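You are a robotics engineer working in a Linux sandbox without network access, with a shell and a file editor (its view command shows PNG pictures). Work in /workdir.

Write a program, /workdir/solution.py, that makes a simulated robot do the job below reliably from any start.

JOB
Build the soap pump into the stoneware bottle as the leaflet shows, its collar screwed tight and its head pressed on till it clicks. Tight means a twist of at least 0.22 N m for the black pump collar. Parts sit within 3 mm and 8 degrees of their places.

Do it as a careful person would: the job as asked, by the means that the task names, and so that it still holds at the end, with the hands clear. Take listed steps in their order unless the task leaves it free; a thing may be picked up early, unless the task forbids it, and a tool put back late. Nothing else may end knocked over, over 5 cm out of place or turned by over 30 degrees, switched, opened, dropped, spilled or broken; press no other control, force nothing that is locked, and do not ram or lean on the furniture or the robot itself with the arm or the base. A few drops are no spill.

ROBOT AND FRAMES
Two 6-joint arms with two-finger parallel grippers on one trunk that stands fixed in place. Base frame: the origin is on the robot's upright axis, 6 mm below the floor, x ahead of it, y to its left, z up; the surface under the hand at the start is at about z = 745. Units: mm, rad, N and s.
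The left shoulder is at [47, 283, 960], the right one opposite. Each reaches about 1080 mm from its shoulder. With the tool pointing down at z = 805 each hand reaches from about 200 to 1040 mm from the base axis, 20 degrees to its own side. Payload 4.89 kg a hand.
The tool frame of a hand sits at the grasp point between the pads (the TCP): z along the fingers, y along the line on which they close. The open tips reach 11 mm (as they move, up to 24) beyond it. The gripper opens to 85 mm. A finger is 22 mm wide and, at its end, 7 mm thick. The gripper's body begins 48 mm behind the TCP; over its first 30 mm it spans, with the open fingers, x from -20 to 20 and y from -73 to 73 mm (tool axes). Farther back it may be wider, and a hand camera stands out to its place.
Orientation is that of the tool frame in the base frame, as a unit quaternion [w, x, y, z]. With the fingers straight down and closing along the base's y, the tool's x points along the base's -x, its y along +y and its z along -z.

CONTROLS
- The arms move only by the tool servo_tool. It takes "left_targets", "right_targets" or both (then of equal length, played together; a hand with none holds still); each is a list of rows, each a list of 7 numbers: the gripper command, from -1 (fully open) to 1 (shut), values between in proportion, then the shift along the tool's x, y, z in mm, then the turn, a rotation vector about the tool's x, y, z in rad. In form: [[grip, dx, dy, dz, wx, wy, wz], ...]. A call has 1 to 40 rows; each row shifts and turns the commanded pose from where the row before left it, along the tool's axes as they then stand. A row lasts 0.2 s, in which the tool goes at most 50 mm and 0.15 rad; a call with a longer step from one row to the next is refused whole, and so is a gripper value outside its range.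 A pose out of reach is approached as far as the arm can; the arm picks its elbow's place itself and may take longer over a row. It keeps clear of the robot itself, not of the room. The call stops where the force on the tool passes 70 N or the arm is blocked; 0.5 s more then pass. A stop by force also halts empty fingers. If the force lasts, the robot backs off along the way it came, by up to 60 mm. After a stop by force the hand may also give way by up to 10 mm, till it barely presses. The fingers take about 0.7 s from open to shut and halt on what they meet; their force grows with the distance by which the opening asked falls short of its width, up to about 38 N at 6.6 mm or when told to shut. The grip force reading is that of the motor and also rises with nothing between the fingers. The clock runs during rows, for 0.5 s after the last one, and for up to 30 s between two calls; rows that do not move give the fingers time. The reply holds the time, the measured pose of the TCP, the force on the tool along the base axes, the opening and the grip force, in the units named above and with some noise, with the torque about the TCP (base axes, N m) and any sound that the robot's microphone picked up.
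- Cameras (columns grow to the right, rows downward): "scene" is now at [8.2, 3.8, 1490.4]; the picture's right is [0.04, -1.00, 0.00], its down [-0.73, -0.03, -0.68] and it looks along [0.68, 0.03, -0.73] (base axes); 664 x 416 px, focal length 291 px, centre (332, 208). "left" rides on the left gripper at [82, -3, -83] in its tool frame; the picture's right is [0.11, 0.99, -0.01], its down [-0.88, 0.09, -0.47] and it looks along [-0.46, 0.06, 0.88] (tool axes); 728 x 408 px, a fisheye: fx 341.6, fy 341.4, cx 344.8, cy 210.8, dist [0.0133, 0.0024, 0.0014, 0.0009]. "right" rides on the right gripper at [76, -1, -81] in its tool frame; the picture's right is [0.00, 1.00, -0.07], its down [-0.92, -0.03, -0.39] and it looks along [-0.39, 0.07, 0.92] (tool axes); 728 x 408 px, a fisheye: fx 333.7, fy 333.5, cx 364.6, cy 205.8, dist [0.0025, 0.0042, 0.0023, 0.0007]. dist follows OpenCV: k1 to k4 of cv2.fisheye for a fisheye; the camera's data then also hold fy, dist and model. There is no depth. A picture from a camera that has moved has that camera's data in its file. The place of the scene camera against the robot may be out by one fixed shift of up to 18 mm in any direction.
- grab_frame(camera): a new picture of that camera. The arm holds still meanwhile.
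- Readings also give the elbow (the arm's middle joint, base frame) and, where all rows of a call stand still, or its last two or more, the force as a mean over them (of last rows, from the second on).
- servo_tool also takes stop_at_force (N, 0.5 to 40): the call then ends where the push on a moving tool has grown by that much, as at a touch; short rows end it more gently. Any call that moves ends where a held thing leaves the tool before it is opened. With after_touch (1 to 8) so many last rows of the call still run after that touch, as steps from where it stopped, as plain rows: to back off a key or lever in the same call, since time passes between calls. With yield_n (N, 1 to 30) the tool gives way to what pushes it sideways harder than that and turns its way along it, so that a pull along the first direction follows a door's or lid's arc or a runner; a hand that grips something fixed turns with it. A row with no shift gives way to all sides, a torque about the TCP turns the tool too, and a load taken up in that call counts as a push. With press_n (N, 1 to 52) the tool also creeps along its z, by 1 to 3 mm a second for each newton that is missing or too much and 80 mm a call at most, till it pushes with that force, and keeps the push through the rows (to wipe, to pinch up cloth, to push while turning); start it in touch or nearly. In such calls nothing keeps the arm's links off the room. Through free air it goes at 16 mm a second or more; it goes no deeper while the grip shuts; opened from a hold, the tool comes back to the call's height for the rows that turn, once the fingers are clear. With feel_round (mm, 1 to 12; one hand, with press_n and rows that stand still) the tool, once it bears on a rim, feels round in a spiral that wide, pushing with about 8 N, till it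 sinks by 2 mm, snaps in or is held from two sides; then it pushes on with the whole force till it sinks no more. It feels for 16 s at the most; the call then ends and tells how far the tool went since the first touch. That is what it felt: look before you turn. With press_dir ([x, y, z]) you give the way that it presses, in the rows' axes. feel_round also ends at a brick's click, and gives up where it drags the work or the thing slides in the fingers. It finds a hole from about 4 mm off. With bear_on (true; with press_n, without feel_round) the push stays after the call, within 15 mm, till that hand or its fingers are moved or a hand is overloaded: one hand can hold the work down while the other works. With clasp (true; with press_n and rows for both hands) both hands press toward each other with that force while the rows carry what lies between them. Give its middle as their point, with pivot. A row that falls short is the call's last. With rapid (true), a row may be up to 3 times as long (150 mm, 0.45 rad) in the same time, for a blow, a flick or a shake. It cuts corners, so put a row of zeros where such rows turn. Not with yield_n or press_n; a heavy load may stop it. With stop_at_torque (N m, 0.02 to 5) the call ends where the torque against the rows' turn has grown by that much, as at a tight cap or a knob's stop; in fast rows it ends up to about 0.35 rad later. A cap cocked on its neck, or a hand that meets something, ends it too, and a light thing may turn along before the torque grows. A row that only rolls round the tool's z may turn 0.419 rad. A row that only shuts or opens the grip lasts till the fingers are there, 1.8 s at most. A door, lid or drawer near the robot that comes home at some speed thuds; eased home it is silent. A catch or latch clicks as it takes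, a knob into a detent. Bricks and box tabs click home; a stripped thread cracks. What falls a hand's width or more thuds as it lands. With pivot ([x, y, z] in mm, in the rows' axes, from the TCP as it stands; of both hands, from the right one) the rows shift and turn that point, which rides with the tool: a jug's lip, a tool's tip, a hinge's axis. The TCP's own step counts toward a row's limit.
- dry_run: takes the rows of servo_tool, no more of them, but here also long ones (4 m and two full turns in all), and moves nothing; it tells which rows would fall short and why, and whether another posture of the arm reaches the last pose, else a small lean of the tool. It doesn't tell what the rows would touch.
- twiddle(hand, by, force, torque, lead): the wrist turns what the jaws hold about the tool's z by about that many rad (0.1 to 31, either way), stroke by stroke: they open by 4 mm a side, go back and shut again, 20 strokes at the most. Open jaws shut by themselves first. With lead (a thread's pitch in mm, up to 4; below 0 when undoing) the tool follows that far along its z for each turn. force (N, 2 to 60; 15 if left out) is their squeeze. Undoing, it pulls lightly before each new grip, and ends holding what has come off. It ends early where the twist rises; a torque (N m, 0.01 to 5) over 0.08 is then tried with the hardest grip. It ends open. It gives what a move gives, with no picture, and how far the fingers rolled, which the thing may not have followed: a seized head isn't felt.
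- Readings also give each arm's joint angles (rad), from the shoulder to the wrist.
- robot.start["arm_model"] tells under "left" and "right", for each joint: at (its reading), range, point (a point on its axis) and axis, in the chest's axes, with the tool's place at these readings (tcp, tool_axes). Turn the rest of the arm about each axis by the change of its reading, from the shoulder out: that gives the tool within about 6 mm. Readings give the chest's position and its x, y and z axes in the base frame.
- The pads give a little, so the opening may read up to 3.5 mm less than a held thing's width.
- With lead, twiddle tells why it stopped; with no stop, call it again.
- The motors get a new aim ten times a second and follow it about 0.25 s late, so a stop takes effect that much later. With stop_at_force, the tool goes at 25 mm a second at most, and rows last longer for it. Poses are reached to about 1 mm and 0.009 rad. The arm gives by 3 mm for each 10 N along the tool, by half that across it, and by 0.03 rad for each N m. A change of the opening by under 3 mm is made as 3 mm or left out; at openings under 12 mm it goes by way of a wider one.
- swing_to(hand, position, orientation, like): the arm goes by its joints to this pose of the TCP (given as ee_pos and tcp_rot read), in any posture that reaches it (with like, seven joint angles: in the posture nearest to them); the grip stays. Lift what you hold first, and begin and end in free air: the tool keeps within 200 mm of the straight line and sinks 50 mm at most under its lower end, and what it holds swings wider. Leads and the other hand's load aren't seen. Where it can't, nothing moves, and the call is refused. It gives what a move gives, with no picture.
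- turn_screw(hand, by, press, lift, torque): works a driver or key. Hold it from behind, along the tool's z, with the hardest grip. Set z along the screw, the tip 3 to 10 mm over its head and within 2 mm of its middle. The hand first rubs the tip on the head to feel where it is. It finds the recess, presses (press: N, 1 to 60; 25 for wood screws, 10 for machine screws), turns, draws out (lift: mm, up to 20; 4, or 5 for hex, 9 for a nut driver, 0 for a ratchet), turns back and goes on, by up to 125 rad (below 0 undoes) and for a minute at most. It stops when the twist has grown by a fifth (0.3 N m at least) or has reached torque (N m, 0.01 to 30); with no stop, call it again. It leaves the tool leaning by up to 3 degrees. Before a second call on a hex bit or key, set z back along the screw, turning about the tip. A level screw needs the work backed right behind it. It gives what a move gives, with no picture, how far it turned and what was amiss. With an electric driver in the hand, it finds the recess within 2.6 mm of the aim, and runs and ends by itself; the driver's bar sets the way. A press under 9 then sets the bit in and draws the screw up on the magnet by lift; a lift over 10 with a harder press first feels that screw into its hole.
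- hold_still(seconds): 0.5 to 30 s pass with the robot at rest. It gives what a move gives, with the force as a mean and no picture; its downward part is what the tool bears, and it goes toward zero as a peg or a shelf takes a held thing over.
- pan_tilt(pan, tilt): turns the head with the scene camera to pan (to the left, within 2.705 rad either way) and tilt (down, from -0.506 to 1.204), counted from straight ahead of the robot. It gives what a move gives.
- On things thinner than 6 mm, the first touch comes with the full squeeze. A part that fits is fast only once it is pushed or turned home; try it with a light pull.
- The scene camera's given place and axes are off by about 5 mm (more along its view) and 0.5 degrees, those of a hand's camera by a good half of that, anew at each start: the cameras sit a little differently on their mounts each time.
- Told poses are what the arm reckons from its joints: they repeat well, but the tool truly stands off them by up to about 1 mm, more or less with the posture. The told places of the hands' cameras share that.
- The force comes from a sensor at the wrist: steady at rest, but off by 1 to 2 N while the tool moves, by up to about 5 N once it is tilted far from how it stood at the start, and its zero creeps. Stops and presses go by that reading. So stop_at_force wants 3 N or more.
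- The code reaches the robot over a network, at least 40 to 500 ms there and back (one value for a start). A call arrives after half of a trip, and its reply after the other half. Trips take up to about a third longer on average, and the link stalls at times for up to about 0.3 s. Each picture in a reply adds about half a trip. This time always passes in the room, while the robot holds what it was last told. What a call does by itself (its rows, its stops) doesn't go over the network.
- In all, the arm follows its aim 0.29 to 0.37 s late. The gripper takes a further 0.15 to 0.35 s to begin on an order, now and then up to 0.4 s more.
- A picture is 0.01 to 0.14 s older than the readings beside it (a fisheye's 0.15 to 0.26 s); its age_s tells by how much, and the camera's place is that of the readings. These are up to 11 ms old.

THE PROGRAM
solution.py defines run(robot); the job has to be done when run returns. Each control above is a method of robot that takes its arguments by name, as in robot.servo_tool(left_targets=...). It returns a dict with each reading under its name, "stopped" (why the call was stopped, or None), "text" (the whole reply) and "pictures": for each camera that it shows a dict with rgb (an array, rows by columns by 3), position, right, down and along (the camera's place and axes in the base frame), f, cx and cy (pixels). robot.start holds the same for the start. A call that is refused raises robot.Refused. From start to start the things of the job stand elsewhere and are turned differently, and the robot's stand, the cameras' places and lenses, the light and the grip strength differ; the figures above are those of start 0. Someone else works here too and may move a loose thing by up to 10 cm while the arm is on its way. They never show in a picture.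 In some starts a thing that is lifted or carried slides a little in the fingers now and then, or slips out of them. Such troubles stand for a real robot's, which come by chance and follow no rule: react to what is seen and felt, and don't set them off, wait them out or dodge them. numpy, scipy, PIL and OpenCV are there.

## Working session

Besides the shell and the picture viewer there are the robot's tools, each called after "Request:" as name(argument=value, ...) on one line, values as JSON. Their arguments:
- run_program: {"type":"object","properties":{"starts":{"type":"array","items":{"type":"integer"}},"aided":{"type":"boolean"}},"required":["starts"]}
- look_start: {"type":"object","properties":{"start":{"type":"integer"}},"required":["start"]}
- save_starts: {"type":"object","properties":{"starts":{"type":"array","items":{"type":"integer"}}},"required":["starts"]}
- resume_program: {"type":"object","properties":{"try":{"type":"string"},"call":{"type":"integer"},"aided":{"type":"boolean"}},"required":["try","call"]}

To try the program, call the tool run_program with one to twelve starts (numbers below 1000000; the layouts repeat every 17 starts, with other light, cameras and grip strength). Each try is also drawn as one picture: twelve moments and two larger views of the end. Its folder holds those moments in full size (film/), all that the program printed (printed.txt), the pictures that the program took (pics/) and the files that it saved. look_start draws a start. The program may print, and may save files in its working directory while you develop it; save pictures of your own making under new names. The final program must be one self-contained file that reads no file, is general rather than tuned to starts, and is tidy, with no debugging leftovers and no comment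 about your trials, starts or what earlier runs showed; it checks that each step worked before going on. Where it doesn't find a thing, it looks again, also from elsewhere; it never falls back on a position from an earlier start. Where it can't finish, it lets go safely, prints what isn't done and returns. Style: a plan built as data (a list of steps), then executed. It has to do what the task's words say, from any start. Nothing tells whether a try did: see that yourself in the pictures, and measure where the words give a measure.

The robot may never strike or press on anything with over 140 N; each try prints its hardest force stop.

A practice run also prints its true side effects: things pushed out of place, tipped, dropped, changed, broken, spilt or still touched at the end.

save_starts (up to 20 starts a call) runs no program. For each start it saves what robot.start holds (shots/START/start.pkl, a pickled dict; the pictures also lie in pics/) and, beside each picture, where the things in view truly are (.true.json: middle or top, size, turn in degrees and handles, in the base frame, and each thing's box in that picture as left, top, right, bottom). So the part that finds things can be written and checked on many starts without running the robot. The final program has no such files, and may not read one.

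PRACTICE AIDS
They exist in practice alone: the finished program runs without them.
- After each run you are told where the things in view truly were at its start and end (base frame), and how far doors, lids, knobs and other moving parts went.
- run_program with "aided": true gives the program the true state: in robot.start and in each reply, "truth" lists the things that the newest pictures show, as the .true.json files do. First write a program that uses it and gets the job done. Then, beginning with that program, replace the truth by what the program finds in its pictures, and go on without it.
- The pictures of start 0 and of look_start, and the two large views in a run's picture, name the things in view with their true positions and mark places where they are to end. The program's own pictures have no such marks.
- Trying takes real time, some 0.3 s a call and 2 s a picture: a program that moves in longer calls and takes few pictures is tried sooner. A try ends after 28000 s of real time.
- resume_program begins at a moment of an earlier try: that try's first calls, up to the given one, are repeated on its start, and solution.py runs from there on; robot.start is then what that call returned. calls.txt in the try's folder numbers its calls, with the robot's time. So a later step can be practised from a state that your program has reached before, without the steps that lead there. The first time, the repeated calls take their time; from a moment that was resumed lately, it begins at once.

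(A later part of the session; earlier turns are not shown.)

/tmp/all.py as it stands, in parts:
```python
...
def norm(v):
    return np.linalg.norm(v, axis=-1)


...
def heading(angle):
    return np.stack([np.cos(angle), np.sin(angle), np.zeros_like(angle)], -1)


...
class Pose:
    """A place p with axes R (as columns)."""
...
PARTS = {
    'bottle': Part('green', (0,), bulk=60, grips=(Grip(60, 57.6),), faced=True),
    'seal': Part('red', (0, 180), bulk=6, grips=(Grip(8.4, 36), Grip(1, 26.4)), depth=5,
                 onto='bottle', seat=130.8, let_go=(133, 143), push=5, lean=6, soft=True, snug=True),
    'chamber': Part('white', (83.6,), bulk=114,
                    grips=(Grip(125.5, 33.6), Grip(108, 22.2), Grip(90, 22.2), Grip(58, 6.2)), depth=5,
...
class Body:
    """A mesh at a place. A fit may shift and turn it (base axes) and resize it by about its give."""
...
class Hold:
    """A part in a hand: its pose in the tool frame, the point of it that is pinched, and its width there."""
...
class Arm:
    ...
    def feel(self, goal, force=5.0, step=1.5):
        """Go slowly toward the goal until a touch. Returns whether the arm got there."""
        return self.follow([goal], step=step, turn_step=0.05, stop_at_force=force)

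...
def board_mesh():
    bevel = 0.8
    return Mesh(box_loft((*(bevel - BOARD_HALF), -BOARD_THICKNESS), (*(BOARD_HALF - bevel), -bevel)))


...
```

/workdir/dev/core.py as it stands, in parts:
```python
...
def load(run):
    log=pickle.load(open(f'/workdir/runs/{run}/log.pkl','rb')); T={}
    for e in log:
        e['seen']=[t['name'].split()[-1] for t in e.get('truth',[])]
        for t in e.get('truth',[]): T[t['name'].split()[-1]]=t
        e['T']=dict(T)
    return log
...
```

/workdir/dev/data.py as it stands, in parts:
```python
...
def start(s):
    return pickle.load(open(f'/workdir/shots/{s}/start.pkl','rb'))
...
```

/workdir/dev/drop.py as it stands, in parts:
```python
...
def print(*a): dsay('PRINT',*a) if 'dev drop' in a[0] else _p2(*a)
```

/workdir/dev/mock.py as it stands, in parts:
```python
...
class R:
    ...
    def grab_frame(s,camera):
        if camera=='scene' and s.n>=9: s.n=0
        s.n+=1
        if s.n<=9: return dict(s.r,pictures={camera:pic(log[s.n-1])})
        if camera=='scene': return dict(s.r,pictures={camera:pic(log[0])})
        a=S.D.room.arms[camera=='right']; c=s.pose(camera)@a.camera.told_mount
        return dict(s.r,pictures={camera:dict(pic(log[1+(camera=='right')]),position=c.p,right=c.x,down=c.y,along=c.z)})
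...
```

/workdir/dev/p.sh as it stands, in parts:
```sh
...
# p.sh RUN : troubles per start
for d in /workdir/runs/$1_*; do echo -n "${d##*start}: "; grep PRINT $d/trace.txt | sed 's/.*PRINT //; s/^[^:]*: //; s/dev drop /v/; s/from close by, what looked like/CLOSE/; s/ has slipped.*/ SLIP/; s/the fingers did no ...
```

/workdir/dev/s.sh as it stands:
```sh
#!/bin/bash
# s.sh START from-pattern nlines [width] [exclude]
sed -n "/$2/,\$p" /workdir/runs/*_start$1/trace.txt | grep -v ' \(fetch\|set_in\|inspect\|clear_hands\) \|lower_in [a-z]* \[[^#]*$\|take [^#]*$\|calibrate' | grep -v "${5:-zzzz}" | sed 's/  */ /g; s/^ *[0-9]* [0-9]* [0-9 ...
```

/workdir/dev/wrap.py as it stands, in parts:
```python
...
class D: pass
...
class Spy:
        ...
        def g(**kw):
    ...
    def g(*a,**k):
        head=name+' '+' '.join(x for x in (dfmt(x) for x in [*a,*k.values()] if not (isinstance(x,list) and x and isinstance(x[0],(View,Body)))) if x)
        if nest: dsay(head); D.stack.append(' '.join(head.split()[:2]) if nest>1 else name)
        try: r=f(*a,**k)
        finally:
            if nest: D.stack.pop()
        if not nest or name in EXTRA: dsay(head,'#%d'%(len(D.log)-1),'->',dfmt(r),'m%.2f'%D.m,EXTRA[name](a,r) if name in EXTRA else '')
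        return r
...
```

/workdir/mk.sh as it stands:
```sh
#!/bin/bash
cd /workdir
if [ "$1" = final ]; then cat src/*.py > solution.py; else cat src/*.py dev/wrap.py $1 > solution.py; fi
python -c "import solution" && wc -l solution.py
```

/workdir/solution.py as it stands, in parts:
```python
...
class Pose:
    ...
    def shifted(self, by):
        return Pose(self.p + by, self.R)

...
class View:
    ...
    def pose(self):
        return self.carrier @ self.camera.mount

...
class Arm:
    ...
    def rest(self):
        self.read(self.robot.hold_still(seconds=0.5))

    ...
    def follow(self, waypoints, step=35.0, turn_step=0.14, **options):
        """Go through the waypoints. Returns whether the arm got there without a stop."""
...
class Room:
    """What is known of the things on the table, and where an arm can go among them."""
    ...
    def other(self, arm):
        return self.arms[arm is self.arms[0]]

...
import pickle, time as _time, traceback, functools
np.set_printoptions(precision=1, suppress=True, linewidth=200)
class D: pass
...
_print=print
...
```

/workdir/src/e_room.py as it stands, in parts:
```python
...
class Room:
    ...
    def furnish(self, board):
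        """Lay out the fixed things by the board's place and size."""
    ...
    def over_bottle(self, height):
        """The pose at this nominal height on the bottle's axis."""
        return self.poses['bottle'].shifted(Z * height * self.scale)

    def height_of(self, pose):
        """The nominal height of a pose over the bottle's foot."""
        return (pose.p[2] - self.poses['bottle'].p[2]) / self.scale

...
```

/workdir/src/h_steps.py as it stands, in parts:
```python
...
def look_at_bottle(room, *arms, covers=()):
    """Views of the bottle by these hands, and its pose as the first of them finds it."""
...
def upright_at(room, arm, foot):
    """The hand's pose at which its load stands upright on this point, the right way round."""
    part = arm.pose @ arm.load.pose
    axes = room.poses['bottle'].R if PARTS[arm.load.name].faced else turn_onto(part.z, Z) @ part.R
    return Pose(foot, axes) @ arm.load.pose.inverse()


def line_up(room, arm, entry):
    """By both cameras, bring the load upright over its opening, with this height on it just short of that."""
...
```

```bash
cd /workdir && for s in 131 134; do echo $s; grep 'track_bottle\|install\|screw_collar\|press_home' runs/033_start$s/trace.txt | sed 's/^ *[0-9]* *[0-9]* *[0-9]* *//; s/track_bottle.*#/#/; s/|.*//; s/-> True//; s/  */ /g' | tr '\n' ' '; echo; done; dev/s.sh 132 'install chamber' 40 110 'try_at\|track_'; grep light_in_bore runs/033*/trace.txt | sed 's/.*-> //; s/ m.*//' | tr '\n' ' '
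```

```text
131
install seal #11 m0.38 [747.7 6.8 749.5] -166.1  #13 m0.38 [747.6 6.7 749.3] -166.3  #15 m0.39 [747.4 6.8 749.3] -166.1  press_home seal 20 (22 31 40 48) #17 m0.40 [747.7 7. 749.5] -166.1  install chamber #20 m0.44 [749. 7.8 749.7] -165.2  #22 m0.42 [748.8 7.6 749.8] -165.3  #24 m0.42 [748.8 7.6 749.8] -165.4  #26 m0.40 [748.6 7.5 750.1] -166.1  #28 m0.40 [748.5 7.3 750.2] -166.0  #30 m0.40 [753.2 -1.6 750.2] -165.8  #32 m0.43 [753.2 -1.6 750. ] -166.0  #34 m0.43 [753.2 -1.8 750.5] -166.1  press_home chamber 14 (22 31 40) install ball #37 m0.42 [752.1 -1.9 750.5] -167.6  #39 m0.40 [752.1 -1.9 750.5] -165.4  #40 m0.36 [751.9 -1.8 750.4] -166.5  install spring #43 m0.43 [751.9 -1.7 750.5] -167.8  #45 m0.41 [752. -2. 750.5] -167.7  #46 m0.36 [751.6 -1.8 750.3] -166.6  install piston #49 m0.39 [752.9 -2.1 750.3] -166.0  #51 m0.39 [752.8 -1.9 750.3] -165.9  #53 m0.39 [752.6 -2.2 750.3] -165.9  press_home piston 0 (15) install collar #56 m0.41 [752.6 -2.5 750.4] -165.8  #58 m0.41 [752.4 -2. 750.2] -165.8  #60 m0.42 [752.4 -3.8 749.9] -165.5  screw_collar  #61 m0.35 [754.4 -3.3 750.1] -165.4  #71 m0.39 [752.3 -3. 749.4] -166.9  install sleeve #74 m0.42 [753.2 -3. 749.6] -165.4  #76 m0.43 [753.1 -3. 749.4] -165.6  #78 m0.42 [753.2 -3.1 749.5] -165.2  install head #81 m0.46 [753.3 -3.1 749.9] -165.4  #83 m0.45 [753.3 -3.1 749.9] -165.5  #85 m0.45 [753.4 -2.9 749.8] -165.3  press_home head 0 (22 32 42 52 52) #87 m0.43 [752.5 -4.1 753.6] -165.0  
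134
install seal #11 m0.40 [784. -9.1 750.3] -170.8  #13 m0.40 [783.9 -9.1 750. ] -171.2  #15 m0.41 [783.8 -8.9 750. ] -170.9  press_home seal 20 (22 31 40 48) #17 m0.42 [785. -9.7 750.3] -171.3  install chamber #20 m0.37 [785.8 -7.8 750.1] -170.9  #22 m0.38 [785.8 -7.7 749.9] -170.8  #24 m0.38 [785.8 -7.7 749.9] -170.8  #26 m0.34 [785.7 -10.1 750.7] -171.0  #28 m0.35 [785.6 -10. 750.8] -171.0  #30 m0.32 [782.1 -2.4 750.8] -170.9  #32 m0.34 [781.9 -2.4 750.8] -170.7  #34 m0.33 [775.7 -1. 750.9] -170.0  #36 m0.35 [775.5 -0.9 750.9] -169.7  #38 m0.34 [775.4 -0.6 751.2] -169.5  install chamber #40 m0.40 [775.2 -1.4 751.2] -169.7  press_home chamber 14 (22 31 40) install ball #43 m0.41 [775.4 -0.6 750.8] -169.4  #45 m0.41 [775.8 -0.7 750.8] -169.6  #46 m0.36 [775.1 -0.9 750.3] -170.2  install spring #49 m0.36 [775.6 -0.8 750.2] -169.6  #51 m0.35 [775.6 -1.2 750.4] -169.4  #52 m0.36 [775.3 -0.8 750.1] -170.1  install piston #55 m0.37 [775.2 -0.9 750.1] -169.7  #57 m0.35 [775.6 -0.8 749.9] -169.7  #59 m0.35 [775.3 -0.8 749.9] -169.5  press_home piston 0 (15) install collar #62 m0.38 [775.7 -0.7 750.4] -169.1  #64 m0.40 [775.4 -0.9 750.4] -169.1  #66 m0.42 [774.6 -4.1 750.2] -170.3  screw_collar  #67 m0.40 [777.3 -3.2 750.2] -169.2  #77 m0.41 [774.9 -4.2 750.4] -170.3  install sleeve #80 m0.40 [775.4 -3.9 750.2] -169.8  #82 m0.41 [775.4 -4.1 750.1] -169.7  #84 m0.41 [775.7 -4. 750. ] -169.9  install head #87 m0.36 [775.1 -3.6 749.9] -168.9  #89 m0.36 [774.9 -3.3 749.8] -168.9  #91 m0.37 [774.9 -3.4 749.6] -169.1  press_home head 0 (22 32 42 52 52) #93 m0.42 [774.6 -4.8 753.3] -169.7  
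install chamber
track chamber #27 -> True m0.75 | err [-0.4 0.4 -0.8] tilt 84/84
take right chamber w21 lean 84 pad [-0.0 0.0 -5.] #27 -> None m0.75 opening 20.3
put_down right
STOP 22 (right hand): force 
search (chamber) [662.4 107.8 761.6]
spot chamber None #31 -> P[747.9 108.0 752.1] tilt 83.6 az -91 m0.65 | err [0.9 0.1 -0.8] tilt 84/84
spot chamber ([641.5 109.8 749.3]) #35 -> P[748.2 107.8 752.2] tilt 83.6 az -91 m0.60 | err [1.2 0.1 -0.7] til
track chamber #36 -> True m0.70 | err [-0.0 -0.2 -0.7] tilt 84/84
take left chamber w32 lean 42 pad [-0.0 0.0 -5.] #36 -> None m0.70 opening 31.2
lower_in left [0.0 0.0 0.] #44 -> True m0.67 rel [0.1 0.4] h 29.3 tilt 0.2 [0.7 -2.0 1.5]
spot_on_bottle chamber #46 -> P[661.7 -126.4 766.2] tilt 0.0 az -175 m0.40 rel [0.0 0.] h 16.6 tilt 0.0 | err 
press_home chamber 14 (22 31 40)
install ball
track ball #47 -> False m0.40 | err [-1.5 0.4 -1.9] tilt 0/0
search (ball) [617.5 48.4 766.2]
spot ball None #51 -> P[617.5 48.4 761.0 ] tilt 0.0 az 5 m0.40 | err [-1.5 0.4 -1.9] tilt 0/0
spot ball ([617.5 48.4 749.3]) #55 -> P[617.5 48.4 761.0 ] tilt 0.0 az 5 m0.40 | err [-1.5 0.4 -1.9] tilt 0/0
track ball #56 -> False m0.40 | err [-1.5 0.4 -1.9] tilt 0/0
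search (ball) [617.5 48.4 766.2]
spot ball None #60 -> P[617.5 48.4 761.0 ] tilt 0.0 az 5 m0.40 | err [-1.5 0.4 -1.9] tilt 0/0
spot ball ([617.5 48.4 749.3]) #64 -> P[617.5 48.4 761.0 ] tilt 0.0 az 5 m0.40 | err [-1.5 0.4 -1.9] tilt 0/0
track ball #65 -> False m0.40 | err [-1.5 0.4 -1.9] tilt 0/0
search (ball) [617.5 48.4 766.2]
spot ball None #69 -> P[617.5 48.4 761.0 ] tilt 0.0 az 5 m0.40 | err [-1.5 0.4 -1.9] tilt 0/0
spot ball ([617.5 48.4 749.3]) #73 -> P[617.5 48.4 761.0 ] tilt 0.0 az 5 m0.40 | err [-1.5 0.4 -1.9] tilt 0/0
track ball #74 -> False m0.40 | err [-1.5 0.4 -1.9] tilt 0/0
search (ball) [617.5 48.4 766.2]
spot ball None #78 -> P[617.5 48.4 761.0 ] tilt 0.0 az 5 m0.40 | err [-1.5 0.4 -1.9] tilt 0/0
spot ball ([617.5 48.4 749.3]) #82 -> P[617.5 48.4 761.0 ] tilt 0.0 az 5 m0.40 | err [-1.5 0.4 -1.9] tilt 0/0
track ball #83 -> True m0.40 | err [-1.5 0.4 -1.9] tilt 0/0
STOP 18 (left hand): force 
take left ball w10 lean 0 pad [0.0 0.0 -3.4] #83 -> None m0.40 opening 9.9
lower_in left [0.0 0.0 0.] #87 -> True m0.43 rel [0.2 -0.4] h 147.6 tilt 0.4 [-0.2 0.1 2.5]
light_in_bore #88 -> (0.29 0.03) m0.42 
install spring
track spring #89 -> True m0.53 | err [0.8 -0.9 -1.6] tilt 0/0
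take right spring w15 lean 0 pad [0.0 0.0 -5.] #89 -> None m0.53 opening 15.6
STOP 8 (right hand): force 
lower_in right [0.0 0.0 -0.] #93 -> True m0.45 rel [0.3 -0.1] h 141.2 tilt 0.2 [0.0 -0.1 -0.2]
(0.28 0.03) (0.16 0.12) (0.30 0.02) (0.16 0.13) (0.28 0.05) (0.09 0.15) (0.38 0.09) (0.25 0.14) (0.38 0.03) (0.13 0.14) (0.38 0.09) (0.16 0.17) (0.31 0.06) (0.19 0.17) (0.34 0.03) (0.13 0.14) (0.29 0.03) (0.16 0.12) (0.29 0.06) (0.22 0.19) (0.34 0.07) (0.16 0.16) (0.38 0.04) (0.16 0.12) 
```

```bash
cd /workdir && dev/s.sh 131 'install chamber' 20 140 'try_at\|track_bottle'; dev/s.sh 134 'install chamber' 24 140 'try_at\|track_bottle'; dev/s.sh 127 'install collar' 12 140 'try_at\|track_bottle';  dev/s.sh 129 'install seal' 12 140 'try_at\|track_bottle'; cd dev; cat v.py | head -30; python v.py 132:47:ball:50 132:83:ball:50
```

```text
install chamber
track chamber #18 -> True m0.76 | err [0.1 0.7 0.2] tilt 84/84
take right chamber w33 lean 42 pad [0.0 0.0 -5.] #18 -> None m0.76 opening 33.7
track_load right #20 -> 0.68 m0.68 inhand [83.0 -0.1 112.0 ] rel [-1.2 -0.5] h 155.6 tilt 0.6 | err [1.1 0.8 0.1] tilt 1/0
track_load right #22 -> 0.68 m0.66 inhand [83.2 0.3 112.2] rel [-0.1 -0.1] h 145.8 tilt 0.1 | err [1.5 1.5 -0.6] tilt 0/1
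track_load right #24 -> 0.67 m0.67 inhand [83.2 0.2 112.2] rel [-0.1 -0.1] h 145.8 tilt 0.1 | err [1.5 1.5 -0.6] tilt 0/1
track_load right #26 -> 0.63 m0.62 inhand [82.5 0.7 112.0 ] rel [-1.0 -0.9] h 73.4 tilt 0.5 | err [0.9 1.4 -0.3] tilt 0/1
track_load right #28 -> 0.62 m0.63 inhand [82.5 0.8 111.9] rel [1.2 0.0 ] h 73.4 tilt 0.4 | err [1.4 0.7 -0.3] tilt 0/1
STOP 17 (right hand): force 
lower_in right [0.0 0.0 -0.] #28 -> False m0.63 rel [0.6 0.2] h 51.9 tilt 0.3 [3.9 3.9 0.7]
track_load right #30 -> 0.60 m0.59 inhand [84.8 0.7 110.1] rel [-5.7 6.1] h 73.0 tilt 1.1 | err [1.4 0.8 0.3] tilt 1/1
track_load right #32 -> 0.58 m0.58 inhand [85.2 1.0 110.2] rel [-0.6 -0.1] h 73.7 tilt 0.4 | err [1.0 1.0 -0.1] tilt 0/0
lower_in right [0.0 0.0 -0.] #32 -> True m0.58 rel [0.1 -0.4] h 30.2 tilt 0.4 [4.0 3.0 0.1]
spot_on_bottle chamber #34 -> P[753.2 -1.8 767.0 ] tilt 0.0 az -166 m0.50 rel [0.0 0.] h 16.6 tilt 0.0 | err [1.2 0.2 -0.0 ] tilt 0/0
press_home chamber 14 (22 31 40)
install ball
track ball #35 -> True m0.50 | err [-0.0 -1.1 -0.4] tilt 0/0
STOP 19 (left hand): force 
take left ball w11 lean 0 pad [0.0 0.0 -3.4] #35 -> None m0.50 opening 10.7
STOP 3 (left hand): force 
install chamber
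track chamber #18 -> True m0.76 | err [-0.0 0.8 -0.4] tilt 84/83
take left chamber w33 lean 70 pad [0.0 -0.0 -5.] #18 -> None m0.76 opening 33.2
track_load left #20 -> 0.63 m0.64 inhand [116.2 -0.6 61.3] rel [-2.8 -4.0 ] h 157.2 tilt 0.8 | err [1.1 -0.8 0.3] tilt 1/1
track_load left #22 -> 0.61 m0.61 inhand [116.5 -0.7 61.6] rel [0.8 0.7] h 145.6 tilt 0.4 | err [0.6 -1.3 -0.1] tilt 0/0
track_load left #24 -> 0.61 m0.60 inhand [116.4 -0.7 61.7] rel [0.8 0.6] h 145.7 tilt 0.4 | err [0.6 -1.3 -0.0 ] tilt 0/0
track_load left #26 -> 0.61 m0.61 inhand [115.9 -0.7 62.2] rel [0.2 4.1] h 73.8 tilt 0.3 | err [0.7 -1.1 0.7] tilt 0/0
track_load left #28 -> 0.67 m0.67 inhand [115.9 -0.9 62.1] rel [-0.1 -1.6] h 73.7 tilt 0.6 | err [0.6 -1.9 0.7] tilt 1/1
STOP 15 (left hand): force 
lower_in left [0.0 0.0 0.] #28 -> False m0.67 rel [-0.2 -1.1] h 52.2 tilt 0.2 [0.8 -3.8 -0.7]
track_load left #30 -> 0.63 m0.64 inhand [117.4 -0.6 57.1] rel [1.0 -3.6] h 73.0 tilt 2.4 | err [0.8 -1.1 -0.1] tilt 2/2
track_load left #32 -> 0.58 m0.60 inhand [117.3 -0.8 57.6] rel [1.0 0.2] h 73.8 tilt 0.2 | err [1.1 -2.1 0.8] tilt 0/0
STOP 15 (left hand): force 
lower_in left [0.0 0.0 0.] #32 -> False m0.60 rel [-0.2 -1.3] h 52.5 tilt 0.4 [0.1 -3.0 -1.4]
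track_load left #34 -> 0.62 m0.59 inhand [117.9 -0.4 55.5] rel [4.6 -0.0 ] h 73.4 tilt 1.0 | err [0.7 -1.8 0.5] tilt 1/1
track_load left #36 -> 0.55 m0.57 inhand [118.0 -0.9 55.2] rel [0.1 -0.0 ] h 73.8 tilt 0.3 | err [0.5 -2.1 0.9] tilt 0/0
lower_in left [0.6 -1.1 0.0 ] #36 -> True m0.57 rel [0.4 -0.3] h 31.3 tilt 0.3 [0.0 -2.7 -1.0 ]
spot_on_bottle chamber #38 -> None m0.24 
!! the chamber is not on the bottle
install chamber
spot_on_bottle chamber #40 -> P[775.2 -1.4 767.6] tilt 0.0 az -170 m0.45 rel [0.0 0.] h 16.6 tilt 0.0 | err [0.2 -0.4 0.1] tilt 0/0
press_home chamber 14 (22 31 40)
install ball
track ball #41 -> True m0.45 | err [0.2 0.3 -1.1] tilt 0/0
install collar
track collar #48 -> True m0.49 | err [-1.2 0.7 0.1] tilt 0/0
STOP 9 (left hand): force 
!! the fingers did not get hold of the collar
install collar
search (collar) [836.8 -50.3 764.0 ]
spot collar None #52 -> P[838.0 -49.8 750.6] tilt 0.0 az -9 m0.45 | err [0.0 1.2 0.1] tilt 0/0
spot collar ([838.0 -49.8 750.6]) #56 -> P[838.0 -50.0 750.6] tilt 0.0 az -15 m0.33 | err [0.0 1.0 0.1] tilt 0/0
track collar #57 -> True m0.49 | err [-1.5 0.8 0.1] tilt 0/0
take left collar w43 lean 0 pad [0.0 0.0 -7.] #57 -> None m0.49 opening 43.2
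track_load left #59 -> 0.47 m0.42 inhand [-1.1 0.1 30.4] rel [1.1 -2.3] h 204.0 tilt 1.0 | err [0.4 0.9 -0.7] tilt 1/0
track_load left #61 -> 0.42 m0.42 inhand [-1.3 0.1 31.0 ] rel [-0.4 -0.7] h 193.9 tilt 0.2 | err [-0.1 1.1 -1.0 ] tilt 0/1
install seal
track seal #9 -> True m0.74 | err [0.1 0.4 -0.1] tilt 0/0
STOP 12 (left hand): force 
!! the fingers did not get hold of the seal
install seal
search (seal) [589.1 88.4 746.9]
spot seal None #13 -> P[633.7 9.1 741.2] tilt 0.0 az 7 m0.63 | err [-0.3 -0.9 -1.1] tilt 0/0
spot seal ([633.7 9.1 741.2]) #17 -> P[634.5 9.7 741.2] tilt 0.0 az 6 m0.50 | err [0.5 -0.3 -1.1] tilt 0/0
track seal #18 -> True m0.73 | err [0.1 -0.3 -1.1] tilt 0/0
STOP 11 (right hand): force 
take right seal w34 lean 0 pad [0.0 0.0 -5.] #18 -> None m0.73 opening 15.6
track_load right #20 -> 0.45 m0.49 inhand [0.3 0.2 22.7] rel [1.1 0.6] h 157.6 tilt 1.4 | err [-0.6 -1.5 0.6] tilt 1/0
# v.py run:idx:name[:half][:t]  overlay of a part as the program had it at the next picture; t = tint image
from core import *
ims=[]
for arg in sys.argv[1:]:
    run,i,n,*r=arg.split(':'); log=load2('*_start'+run if '_' not in run else run) ; i=int(i); e=log[i]; room=room_of(e if e['poses'] else log[9]); v=view2(room,e)
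    a=[a for a in room.arms if a.load and a.load.name==n]
    b=room.held_body(a[0]) if a else room.body(n,room.poses.get(n) or true_pose(n,e['T'][n],room.shapes[n]))
    half=float(r[0]) if r and r[0] else b.mesh.radius*1.6
    ims.append(overlay(v,[b],None,half,380,.7,arg,others=room.bodies(without=[n]),img=v.tint(b.tint) if 't' in r else None))
save(ims,4)
```

View /workdir/dev/m.png

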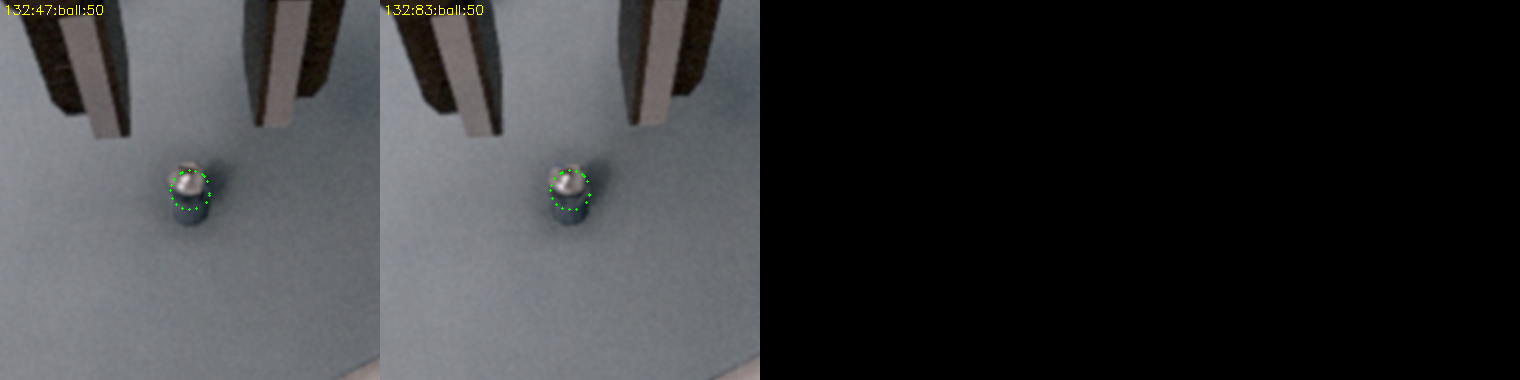

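```bash
cd /workdir && for d in runs/02[5-8]_* runs/033_*; do sed -n '/install chamber/,/install ball/p' $d/trace.txt | grep 'lower_in.*False' | sed "s/.*rel/${d##*/} /" | cut -c1-60; done; grep -n -A3 'lower_in left \[0. 0. 0.\]$' runs/033_start134/trace.txt | sed -n 5,10p | cut -c1-100; ls runs/033_start134; sed -n 150,162p runs/033_start134/calls.txt | cut -c1-250; cat dev/x1.py | head -30
```

```text
027_start100  [-0.5 -0.8] h 51.9 tilt 0.3 [-0.2 -0.3  0.7]
027_start100  [-0.1 -1. ] h 55.4 tilt 0.3 [ 0.2 -2.   0.6]
027_start100  [ 1.5 -0.2] h 52.3 tilt 0.5 [-0.1 -2.   0.9]
027_start109  [-0.  -0.1] h 52.0 tilt 0.4 [1.6 0.3 0.8]
027_start109  [-0.7 -0. ] h 51.8 tilt 0.2 [1.1 0.  0.2]
028_start117  [-1.   1.7] h 138.9 tilt 0.8 [-0.7 -0.7 -0.2]
028_start117  [-0.8  2.3] h 138.6 tilt 0.8 [-0.6 -0.3 -0.8]
028_start117  [-11.2  18.9] h 138.8 tilt 3.7 [-0.5 -1.1  0. 
028_start117  [-12.8  21.2] h 135.8 tilt 5.9 [-1.6 -1.7 -0.5
028_start117  [-10.2  18.7] h 118.5 tilt 7.1 [-0.6 -1.9 -0.2
 434  713 1000     lower_in left [-1.  -0.6 -0.1] #116 -> Fa
028_start118  [0.5 0.2] h 52.2 tilt 0.2 [ 1.7  0.1 -2.1]
028_start118  [-0.   1.6] h 51.9 tilt 0.5 [ 2.5 -0.2 -1.7]
028_start119  [-0.2 -0.5] h 51.8 tilt 0.2 [-1.7 -0.4  3.9]
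028_start120  [-0.2 -0.1] h 52.6 tilt 0.2 [-0.3 -0.6  1. ]
028_start123  [-0.6 -0.4] h 51.9 tilt 0.2 [ 0.8 -1.7 -0.7]
033_start126  [-0.8 -0. ] h 52.4 tilt 0.2 [ 0.5  0.1 -0.7]
033_start129  [0.7 0.3] h 52.3 tilt 0.4 [ 4.1 -3.   2.4]
033_start129  [0.2 0.2] h 51.6 tilt 0.3 [ 5.1 -1.9  2.3]
033_start131  [0.6 0.2] h 51.9 tilt 0.3 [3.9 3.9 0.7]
033_start134  [-0.2 -1.1] h 52.2 tilt 0.2 [ 0.8 -3.8 -0.7]
033_start134  [-0.2 -1.3] h 52.5 tilt 0.4 [ 0.1 -3.  -1.4]
--
77: 103  199  267     lower_in left [0. 0. 0.]
78- 106  207  278       STOP 15 (left hand): force 
79- 107  209  282     lower_in left [0. 0. 0.] #28 -> False m0.67 rel [-0.2 -1.1] h 52.2 tilt 0.2 [ 
80- 112  214  292     track_bottle () #30 -> True m0.32 [782.1  -2.4 750.8] -170.9 | err [ 1.  -0.4 
--
calls.txt
film
film.png
log2.pkl
pics
printed.txt
solution.py
trace.txt
150 287.4 s hold_still
151 287.7 s grab_frame
152 294.6 s servo_tool
153 296.5 s servo_tool
154 299.9 s servo_tool
155 301.2 s hold_still
156 301.6 s grab_frame
157 304.7 s servo_tool
158 309.4 s servo_tool
159 312.4 s servo_tool
160 314.3 s servo_tool
161 316.3 s servo_tool
162 320.7 s servo_tool

def run(robot):
    robot.start['pictures']['left']=robot.start['pictures']['right']; room=Room(robot); arm=min(room.arms,key=lambda a:a.pose.p[2]); hand=arm.pose.shifted(-Z*45)
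    arm.feel(hand.shifted(Z*4),step=4)
    r=arm.feel(hand.shifted(-Z*12),force=4); z0=arm.pose.p[2]-tip_reach(arm.opening); _print(r,'tips %.2f'%z0,'planned over touch %.1f'%(hand.p[2]-tip_reach(35)-z0))
    for h,o in ((4,31),(4,28),(4,24),(6,28),(7,28),(2.5,28),(1.2,28),(2.5,0),(4,0),(5.5,0)):
        g=Pose([*hand.p[:2],z0+h+tip_reach(35)],hand.R); arm.follow([g],step=3); arm.set_jaws(o); f=arm.force[2]
        ok=arm.follow([g.shifted(Z*40)],step=8) and arm.follow([g.shifted(Z*60+Y*50),g.shifted(Z*40)],step=25); r=arm.read(robot.hold_still(seconds=.5)); ff=r[arm.side+'_finger_force']
        t=[t for t in robot.grab_frame(camera=arm.side)['truth'] if 'seal' in t['name']]
        _print(h,o,ok,'open',arm.opening,'grip',ff,'fz',f,t and (np.array(t[0]['centre'])-[*hand.p[:2],z0+40+4.8],t[0]['tilt']))
        arm.feel(g.shifted(Z*8),step=4); arm.feel(g.shifted(-Z*3),force=4); arm.set_jaws(49)
```

```bash
cd /workdir && cat > dev/x1.py <<'EOF'

def run(robot):
    p=robot.start['pictures']
    for k in ('left','right'): p[k]=p.get(k) or robot.grab_frame(camera=k)['pictures'][k]
    room=Room(robot); arm=min(room.arms,key=lambda a:a.opening); arm.asked_opening=0; arm.rest(); f0=arm.force; t0=arm.torque; p0=arm.pose
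    def say(tag):
        arm.rest(); T={t['name'].split()[-1]:t for t in robot.grab_frame(camera=room.other(arm).side)['truth']}
        _print(tag,arm.pose.p-p0.p,'F',arm.force-f0,'T',(arm.torque-t0)*100,*[(n[0],np.array(T[n]['centre'])-[780,0,800],T[n]['tilt']) for n in ('bottle','seal','chamber') if n in T])
    say('0'); arm.follow([p0.shifted(-Z*4)],step=1)
    for d in range(5,24,1):
        arm.follow([p0.shifted(-Z*d)],step=1); say(d)
        if (arm.force-f0)[2]>22: break
    for d in range(d-2,2,-2):
        arm.follow([p0.shifted(-Z*d)],step=1); say(d)
EOF
./mk.sh dev/x1.py; sed -i "s/^np.set_printoptions(precision=1, suppress=True, linewidth=200)/np.set_printoptions(precision=1, suppress=True, linewidth=200, legacy='1.25')/; s/\*\[(n\[0\],np.array(T\[n\]\['centre'\])-\[780,0,800\],T\[n\]\['tilt'\])/*['%s%s%d'%(n[0],np.array(T[n]['centre'])-[780,0,800],T[n]['tilt'])/" solution.py; python -c "import solution"
```

```text
1998 solution.py
```

Request:
resume_program(try="033_start134", call=105, aided=true)

```text
start 134: the program ran to its end; ended at 302 s after 93 calls; force stops 0; side effects: sp chamber is still touched; picture: runs/034_start134/film.png
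truly, at the start (base frame, mm): red neck seal middle [706.0, 56.0, 756.0], turned -57.0 degrees; white pump chamber middle [786.0, 166.0, 761.0], turned 76.0 degrees; steel valve ball middle [723.0, 170.0, 769.0], turned -80.0 degrees; pump spring middle [782.0, 122.0, 764.0], turned 44.0 degrees; blue piston middle [849.0, 3.0, 779.0], turned -84.0 degrees; yellow lock sleeve middle [779.0, -264.0, 759.0], turned 20.0 degrees; black pump collar middle [914.0, -189.0, 765.0], turned -76.0 degrees; black pump head middle [668.0, -20.0, 753.0], turned 167.0 degrees; stoneware bottle middle [784.0, -9.0, 819.0], turned -80.0 degrees
truly, at the end (base frame, mm): red neck seal middle [786.0, -6.0, 885.0], turned -125.0 degrees; white pump chamber middle [785.0, -9.0, 879.0], turned 26.0 degrees; steel valve ball middle [723.0, 170.0, 769.0], turned -80.0 degrees; blue piston middle [849.0, 3.0, 779.0], turned -84.0 degrees; yellow lock sleeve middle [779.0, -264.0, 759.0], turned 20.0 degrees; black pump collar middle [914.0, -189.0, 765.0], turned -76.0 degrees; black pump head middle [668.0, -20.0, 753.0], turned 167.0 degrees; stoneware bottle middle [785.0, -5.0, 819.0], turned -80.0 degrees; pump parts board middle [837.0, 0.0, 774.0], turned -80.0 degrees; pump leaflet middle [1090.0, 44.0, 874.0], turned -81.0 degrees
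 -11.5] F [ 0.9  0.5 -0.1] T [ -2.   3. -13.] b[ 5. -9. 19.]0 s[  5. -10.  85.]0 c[ 6. -9. 70.]1
12 [ -0.2   0.  -11.4] F [ 0.1 -0.3 -0.5] T [-14.  -6.  -6.] b[ 5. -9. 19.]0 s[  5. -10.  85.]0 c[ 6. -9. 70.]1
13 [  0.   -0.1 -13.3] F [ 0.7  0.2 -0.4] T [ -5.   1. -10.] b[ 5. -9. 19.]0 s[  5. -10.  85.]0 c[  6. -10.  68.]1
14 [ -0.4  -0.2 -14.1] F [ 0.3  0.  -0.4] T [-3.  0. -4.] b[ 5. -9. 19.]0 s[  5. -10.  85.]0 c[  6. -10.  67.]1
15 [  1.   -0.4 -14.8] F [0.5 0.2 0. ] T [ 0.  2. -8.] b[ 5. -9. 19.]0 s[  5. -10.  85.]0 c[ 6. -9. 66.]1
16 [ -0.1   0.3 -16.1] F [-0.2 -0.8 -0.8] T [-8. -4.  1.] b[ 5. -9. 19.]0 s[  5. -10.  85.]0 c[ 5. -9. 65.]1
17 [ -0.1  -0.1 -17.1] F [ 0.  -0.9 -0.3] T [-9. -9.  2.] b[ 5. -9. 19.]0 s[  5. -10.  85.]0 c[ 6. -9. 64.]1
18 [ -0.2   0.1 -18.3] F [ 0.  -0.5 -1.1] T [-9. -7.  1.] b[ 5. -9. 19.]0 s[  5. -10.  85.]0 c[ 6. -9. 63.]1
19 [ -0.1   0.  -18.6] F [ 0.  -1.  -0.2] T [-1. -1.  1.] b[ 5. -9. 19.]0 s[  5. -10.  85.]0 c[ 6. -9. 63.]1
20 [  0.    0.1 -19.5] F [-0.3 -0.1 -0.1] T [ 1. -3.  4.] b[ 5. -9. 19.]0 s[  5. -10.  85.]0 c[ 6. -9. 62.]1
21 [ -0.2   0.1 -21.4] F [ 0.1 -0.4 -0.6] T [-4. -4.  1.] b[ 5. -9. 19.]0 s[  5. -10.  85.]0 c[ 5. -9. 60.]0
22 [  0.9   0.  -22.3] F [-0.5  0.1  0. ] T [ 0. -2.  0.] b[ 5. -9. 19.]0 s[  5. -10.  85.]0 c[  6. -10.  59.]1
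23 [ -0.4  -0.1 -23. ] F [ 0.3  0.3 -0.2] T [-4.  0. -5.] b[ 5. -9. 19.]0 s[  5. -10.  85.]0 c[ 5. -9. 58.]1
21 [ -0.4   0.1 -21. ] F [ 0.4 -0.3 -1.4] T [-14.  -7.  -4.] b[ 5. -9. 19.]0 s[  5. -10.  85.]0 c[ 5. -9. 60.]1
19 [  0.5  -0.3 -19.2] F [-0.5  0.2 -1. ] T [-12.  -9.   2.] b[ 5. -9. 19.]0 s[  5. -10.  85.]0 c[  6. -10.  62.]1
17 [ -0.3  -0.2 -16.4] F [ 0.  -0.6 -1.3] T [-10.  -8.   3.] b[ 5. -9. 19.]0 s[  5. -10.  85.]0 c[ 5. -9. 65.]1
15 [ -0.1  -0.1 -15.5] F [ 1.  -0.4 -0.5] T [ -3.   1. -10.] b[ 5. -9. 19.]0 s[  5. -10.  85.]0 c[  5. -10.  66.]1
13 [ -0.3  -0.1 -13.5] F [ 0.7  0.1 -1.2] T [-13.  -5. -10.] b[ 5. -9. 19.]0 s[  5. -10.  85.]0 c[  5. -10.  68.]1
11 [  0.9   0.4 -11. ] F [ 0.7 -0.8 -4. ] T [-3. -1. -4.] b[ 6. -6. 20.]2 s[ 6. -9. 86.]3 c[ 6. -8. 70.]1
9 [ 0.1 -0.2 -8.1] F [ 1.1  0.  -0.5] T [ 3. -3. -6.] b[ 5. -6. 19.]2 s[ 6. -8. 86.]3 c[ 5. -9. 73.]1
7 [-0.6  0.5 -7.1] F [ 0.9 -0.4 -1.7] T [-3. -9.  2.] b[ 5. -6. 20.]2 s[ 5. -8. 86.]3 c[ 5. -9. 74.]1
5 [ 0.4  0.7 -5.4] F [0.2 1.1 0. ] T [-4. -5. -3.] b[ 5. -5. 19.]1 s[ 6. -7. 85.]3 c[ 6. -8. 76.]1
3 [ 0.1 -0.6 -2.6] F [ 0.   0.3 -1. ] T [ -9. -10.   2.] b[ 5. -5. 19.]1 s[ 6. -6. 85.]2 c[ 5. -9. 79.]1
```

```bash
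cd /workdir && cat > dev/state.py <<'EOF'
# state.py RUN idx : code that restores the room as it was at that picture
import sys,pickle,numpy as np
e=pickle.load(open('/workdir/runs/%s/log2.pkl'%sys.argv[1],'rb'))[int(sys.argv[2])]
def L(v): return v.round(6).tolist() if isinstance(v,np.ndarray) else {k:L(x) for k,x in v.items()} if isinstance(v,dict) else [L(x) for x in v] if isinstance(v,(list,tuple)) else float(v) if isinstance(v,np.floating) else v
print('\nST=',L({k:e[k] for k in ('cams','loads','poses','built','board','call')}))
print('''
def restore(robot):
    p=robot.start['pictures']
    for k in ('left','right'): p[k]=p.get(k) or robot.grab_frame(camera=k)['pictures'][k]
    room=Room(Spy(robot)); b=ST['board']; room.furnish(Body(board_mesh(),Pose(*b[:2]),size=b[2])); room.bottle_lost=False
    room.poses.update({n:Pose(*v) for n,v in ST['poses'].items()}); room.built+=ST['built']
    if 'ball' in room.poses and norm(room.poses['ball'].p-room.ball_stand.p)<.01: room.poses['ball']=room.ball_stand
    for a in room.arms:
        a.camera.mount=Pose(*ST['cams'][a.side][1])
        if a.side in ST['loads']:
            n,*v=ST['loads'][a.side]; g=PARTS[n].grips[0]; a.load=Hold(n,Pose(*v),Z*g.height*room.scale,g.width*room.scale); a.asked_opening=0
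    return room
def run(robot):
    try: trial(restore(robot),robot)
    except Exception: _print(traceback.format_exc()[-400:])
    finally: pickle.dump(D.log,open('log2.pkl','wb')); open('trace.txt','w').write('\\n'.join(D.lines)+'\\n')
''')
print('call',e['call'],file=sys.stderr)
EOF
python dev/state.py 033_start134 28 > dev/x1.py; cat >> dev/x1.py <<'EOF'
def trial(room,robot):
    arm=[a for a in room.arms if a.load][0]; rng=np.random.default_rng(0); out=[]
    for k in range(16):
        line_up(room,arm,72); up=arm.pose; b0=room.poses['bottle'].p; off=heading(k*2.4)*(.6,1.2)[k//2%2]
        arm.feel(upright_at(room,arm,room.over_bottle(58).p+off),6,1.5); s=''
        for f in ((5,),(5,10,15,25))[k%2]:
            ok=arm.feel(upright_at(room,arm,room.over_bottle(47).p+off),f,1); s+=' %d:%.1f'%(f,room.height_of(arm.pose@arm.load.pose))
            if ok: break
        arm.follow([arm.pose.shifted(Z*(up.p-arm.pose.p))],step=3); look_at_bottle(room,arm,room.other(arm))
        _print(off[:2],s,ok,'moved %.1f'%norm(room.poses['bottle'].p-b0),D.T['seal']['tilt'])
EOF
./mk.sh dev/x1.py
```

```text
2013 solution.pycall 103
```

Request:
resume_program(try="033_start134", call=105, aided=true)

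```text
start 134: the program ran to its end; ended at 575 s after 257 calls; force stops 0; side effects: sp chamber is still touched; picture: runs/035_start134/film.png
truly, at the start (base frame, mm): red neck seal middle [706.0, 56.0, 756.0], turned -57.0 degrees; white pump chamber middle [786.0, 166.0, 761.0], turned 76.0 degrees; steel valve ball middle [723.0, 170.0, 769.0], turned -80.0 degrees; pump spring middle [782.0, 122.0, 764.0], turned 44.0 degrees; blue piston middle [849.0, 3.0, 779.0], turned -84.0 degrees; yellow lock sleeve middle [779.0, -264.0, 759.0], turned 20.0 degrees; black pump collar middle [914.0, -189.0, 765.0], turned -76.0 degrees; black pump head middle [668.0, -20.0, 753.0], turned 167.0 degrees; stoneware bottle middle [784.0, -9.0, 819.0], turned -80.0 degrees
truly, at the end (base frame, mm): red neck seal middle [769.0, 17.0, 885.0], turned -126.0 degrees; white pump chamber middle [768.0, 18.0, 889.0], turned 25.0 degrees; steel valve ball middle [723.0, 170.0, 769.0], turned -80.0 degrees; blue piston middle [849.0, 3.0, 779.0], turned -84.0 degrees; yellow lock sleeve middle [779.0, -264.0, 759.0], turned 20.0 degrees; black pump collar middle [914.0, -189.0, 765.0], turned -76.0 degrees; black pump head middle [668.0, -20.0, 753.0], turned 167.0 degrees; stoneware bottle middle [769.0, 18.0, 819.0], turned -80.0 degrees; pump parts board middle [837.0, 0.0, 774.0], turned -80.0 degrees; pump leaflet middle [1090.0, 44.0, 874.0], turned -81.0 degrees
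[0.6 0. ]  5:46.4 True moved 6.4 0
[-0.4  0.4]  5:58.5 10:47.5 True moved 1.0 0
[ 0.1 -1.2]  5:46.3 True moved 7.5 0
[0.7 1. ]  5:59.1 10:52.2 15:52.2 True moved 1.7 0
[-0.6 -0.1]  5:52.2 False moved 9.4 0
[ 0.5 -0.3]  5:54.5 10:52.3 15:52.1 True moved 9.7 0
[-0.3  1.2]  5:55.0 False moved 1.2 0
[-0.6 -1.1]  5:52.5 10:52.4 15:52.4 True moved 10.1 0
[0.6 0.2]  5:52.3 False moved 10.7 0
[-0.6  0.2]  5:54.5 10:52.2 15:52.5 True moved 5.3 0
[ 0.5 -1.1]  5:54.5 False moved 1.0 0
[0.4 1.1]  5:52.4 10:52.4 15:52.4 True moved 10.5 0
[-0.5 -0.3]  5:54.8 False moved 1.1 0
[ 0.6 -0.1]  5:47.2 True moved 1.5 0
[-0.7  1. ]  5:60.0 False moved 1.3 0
[-0.2 -1.2]  5:47.8 True moved 1.3 0
```

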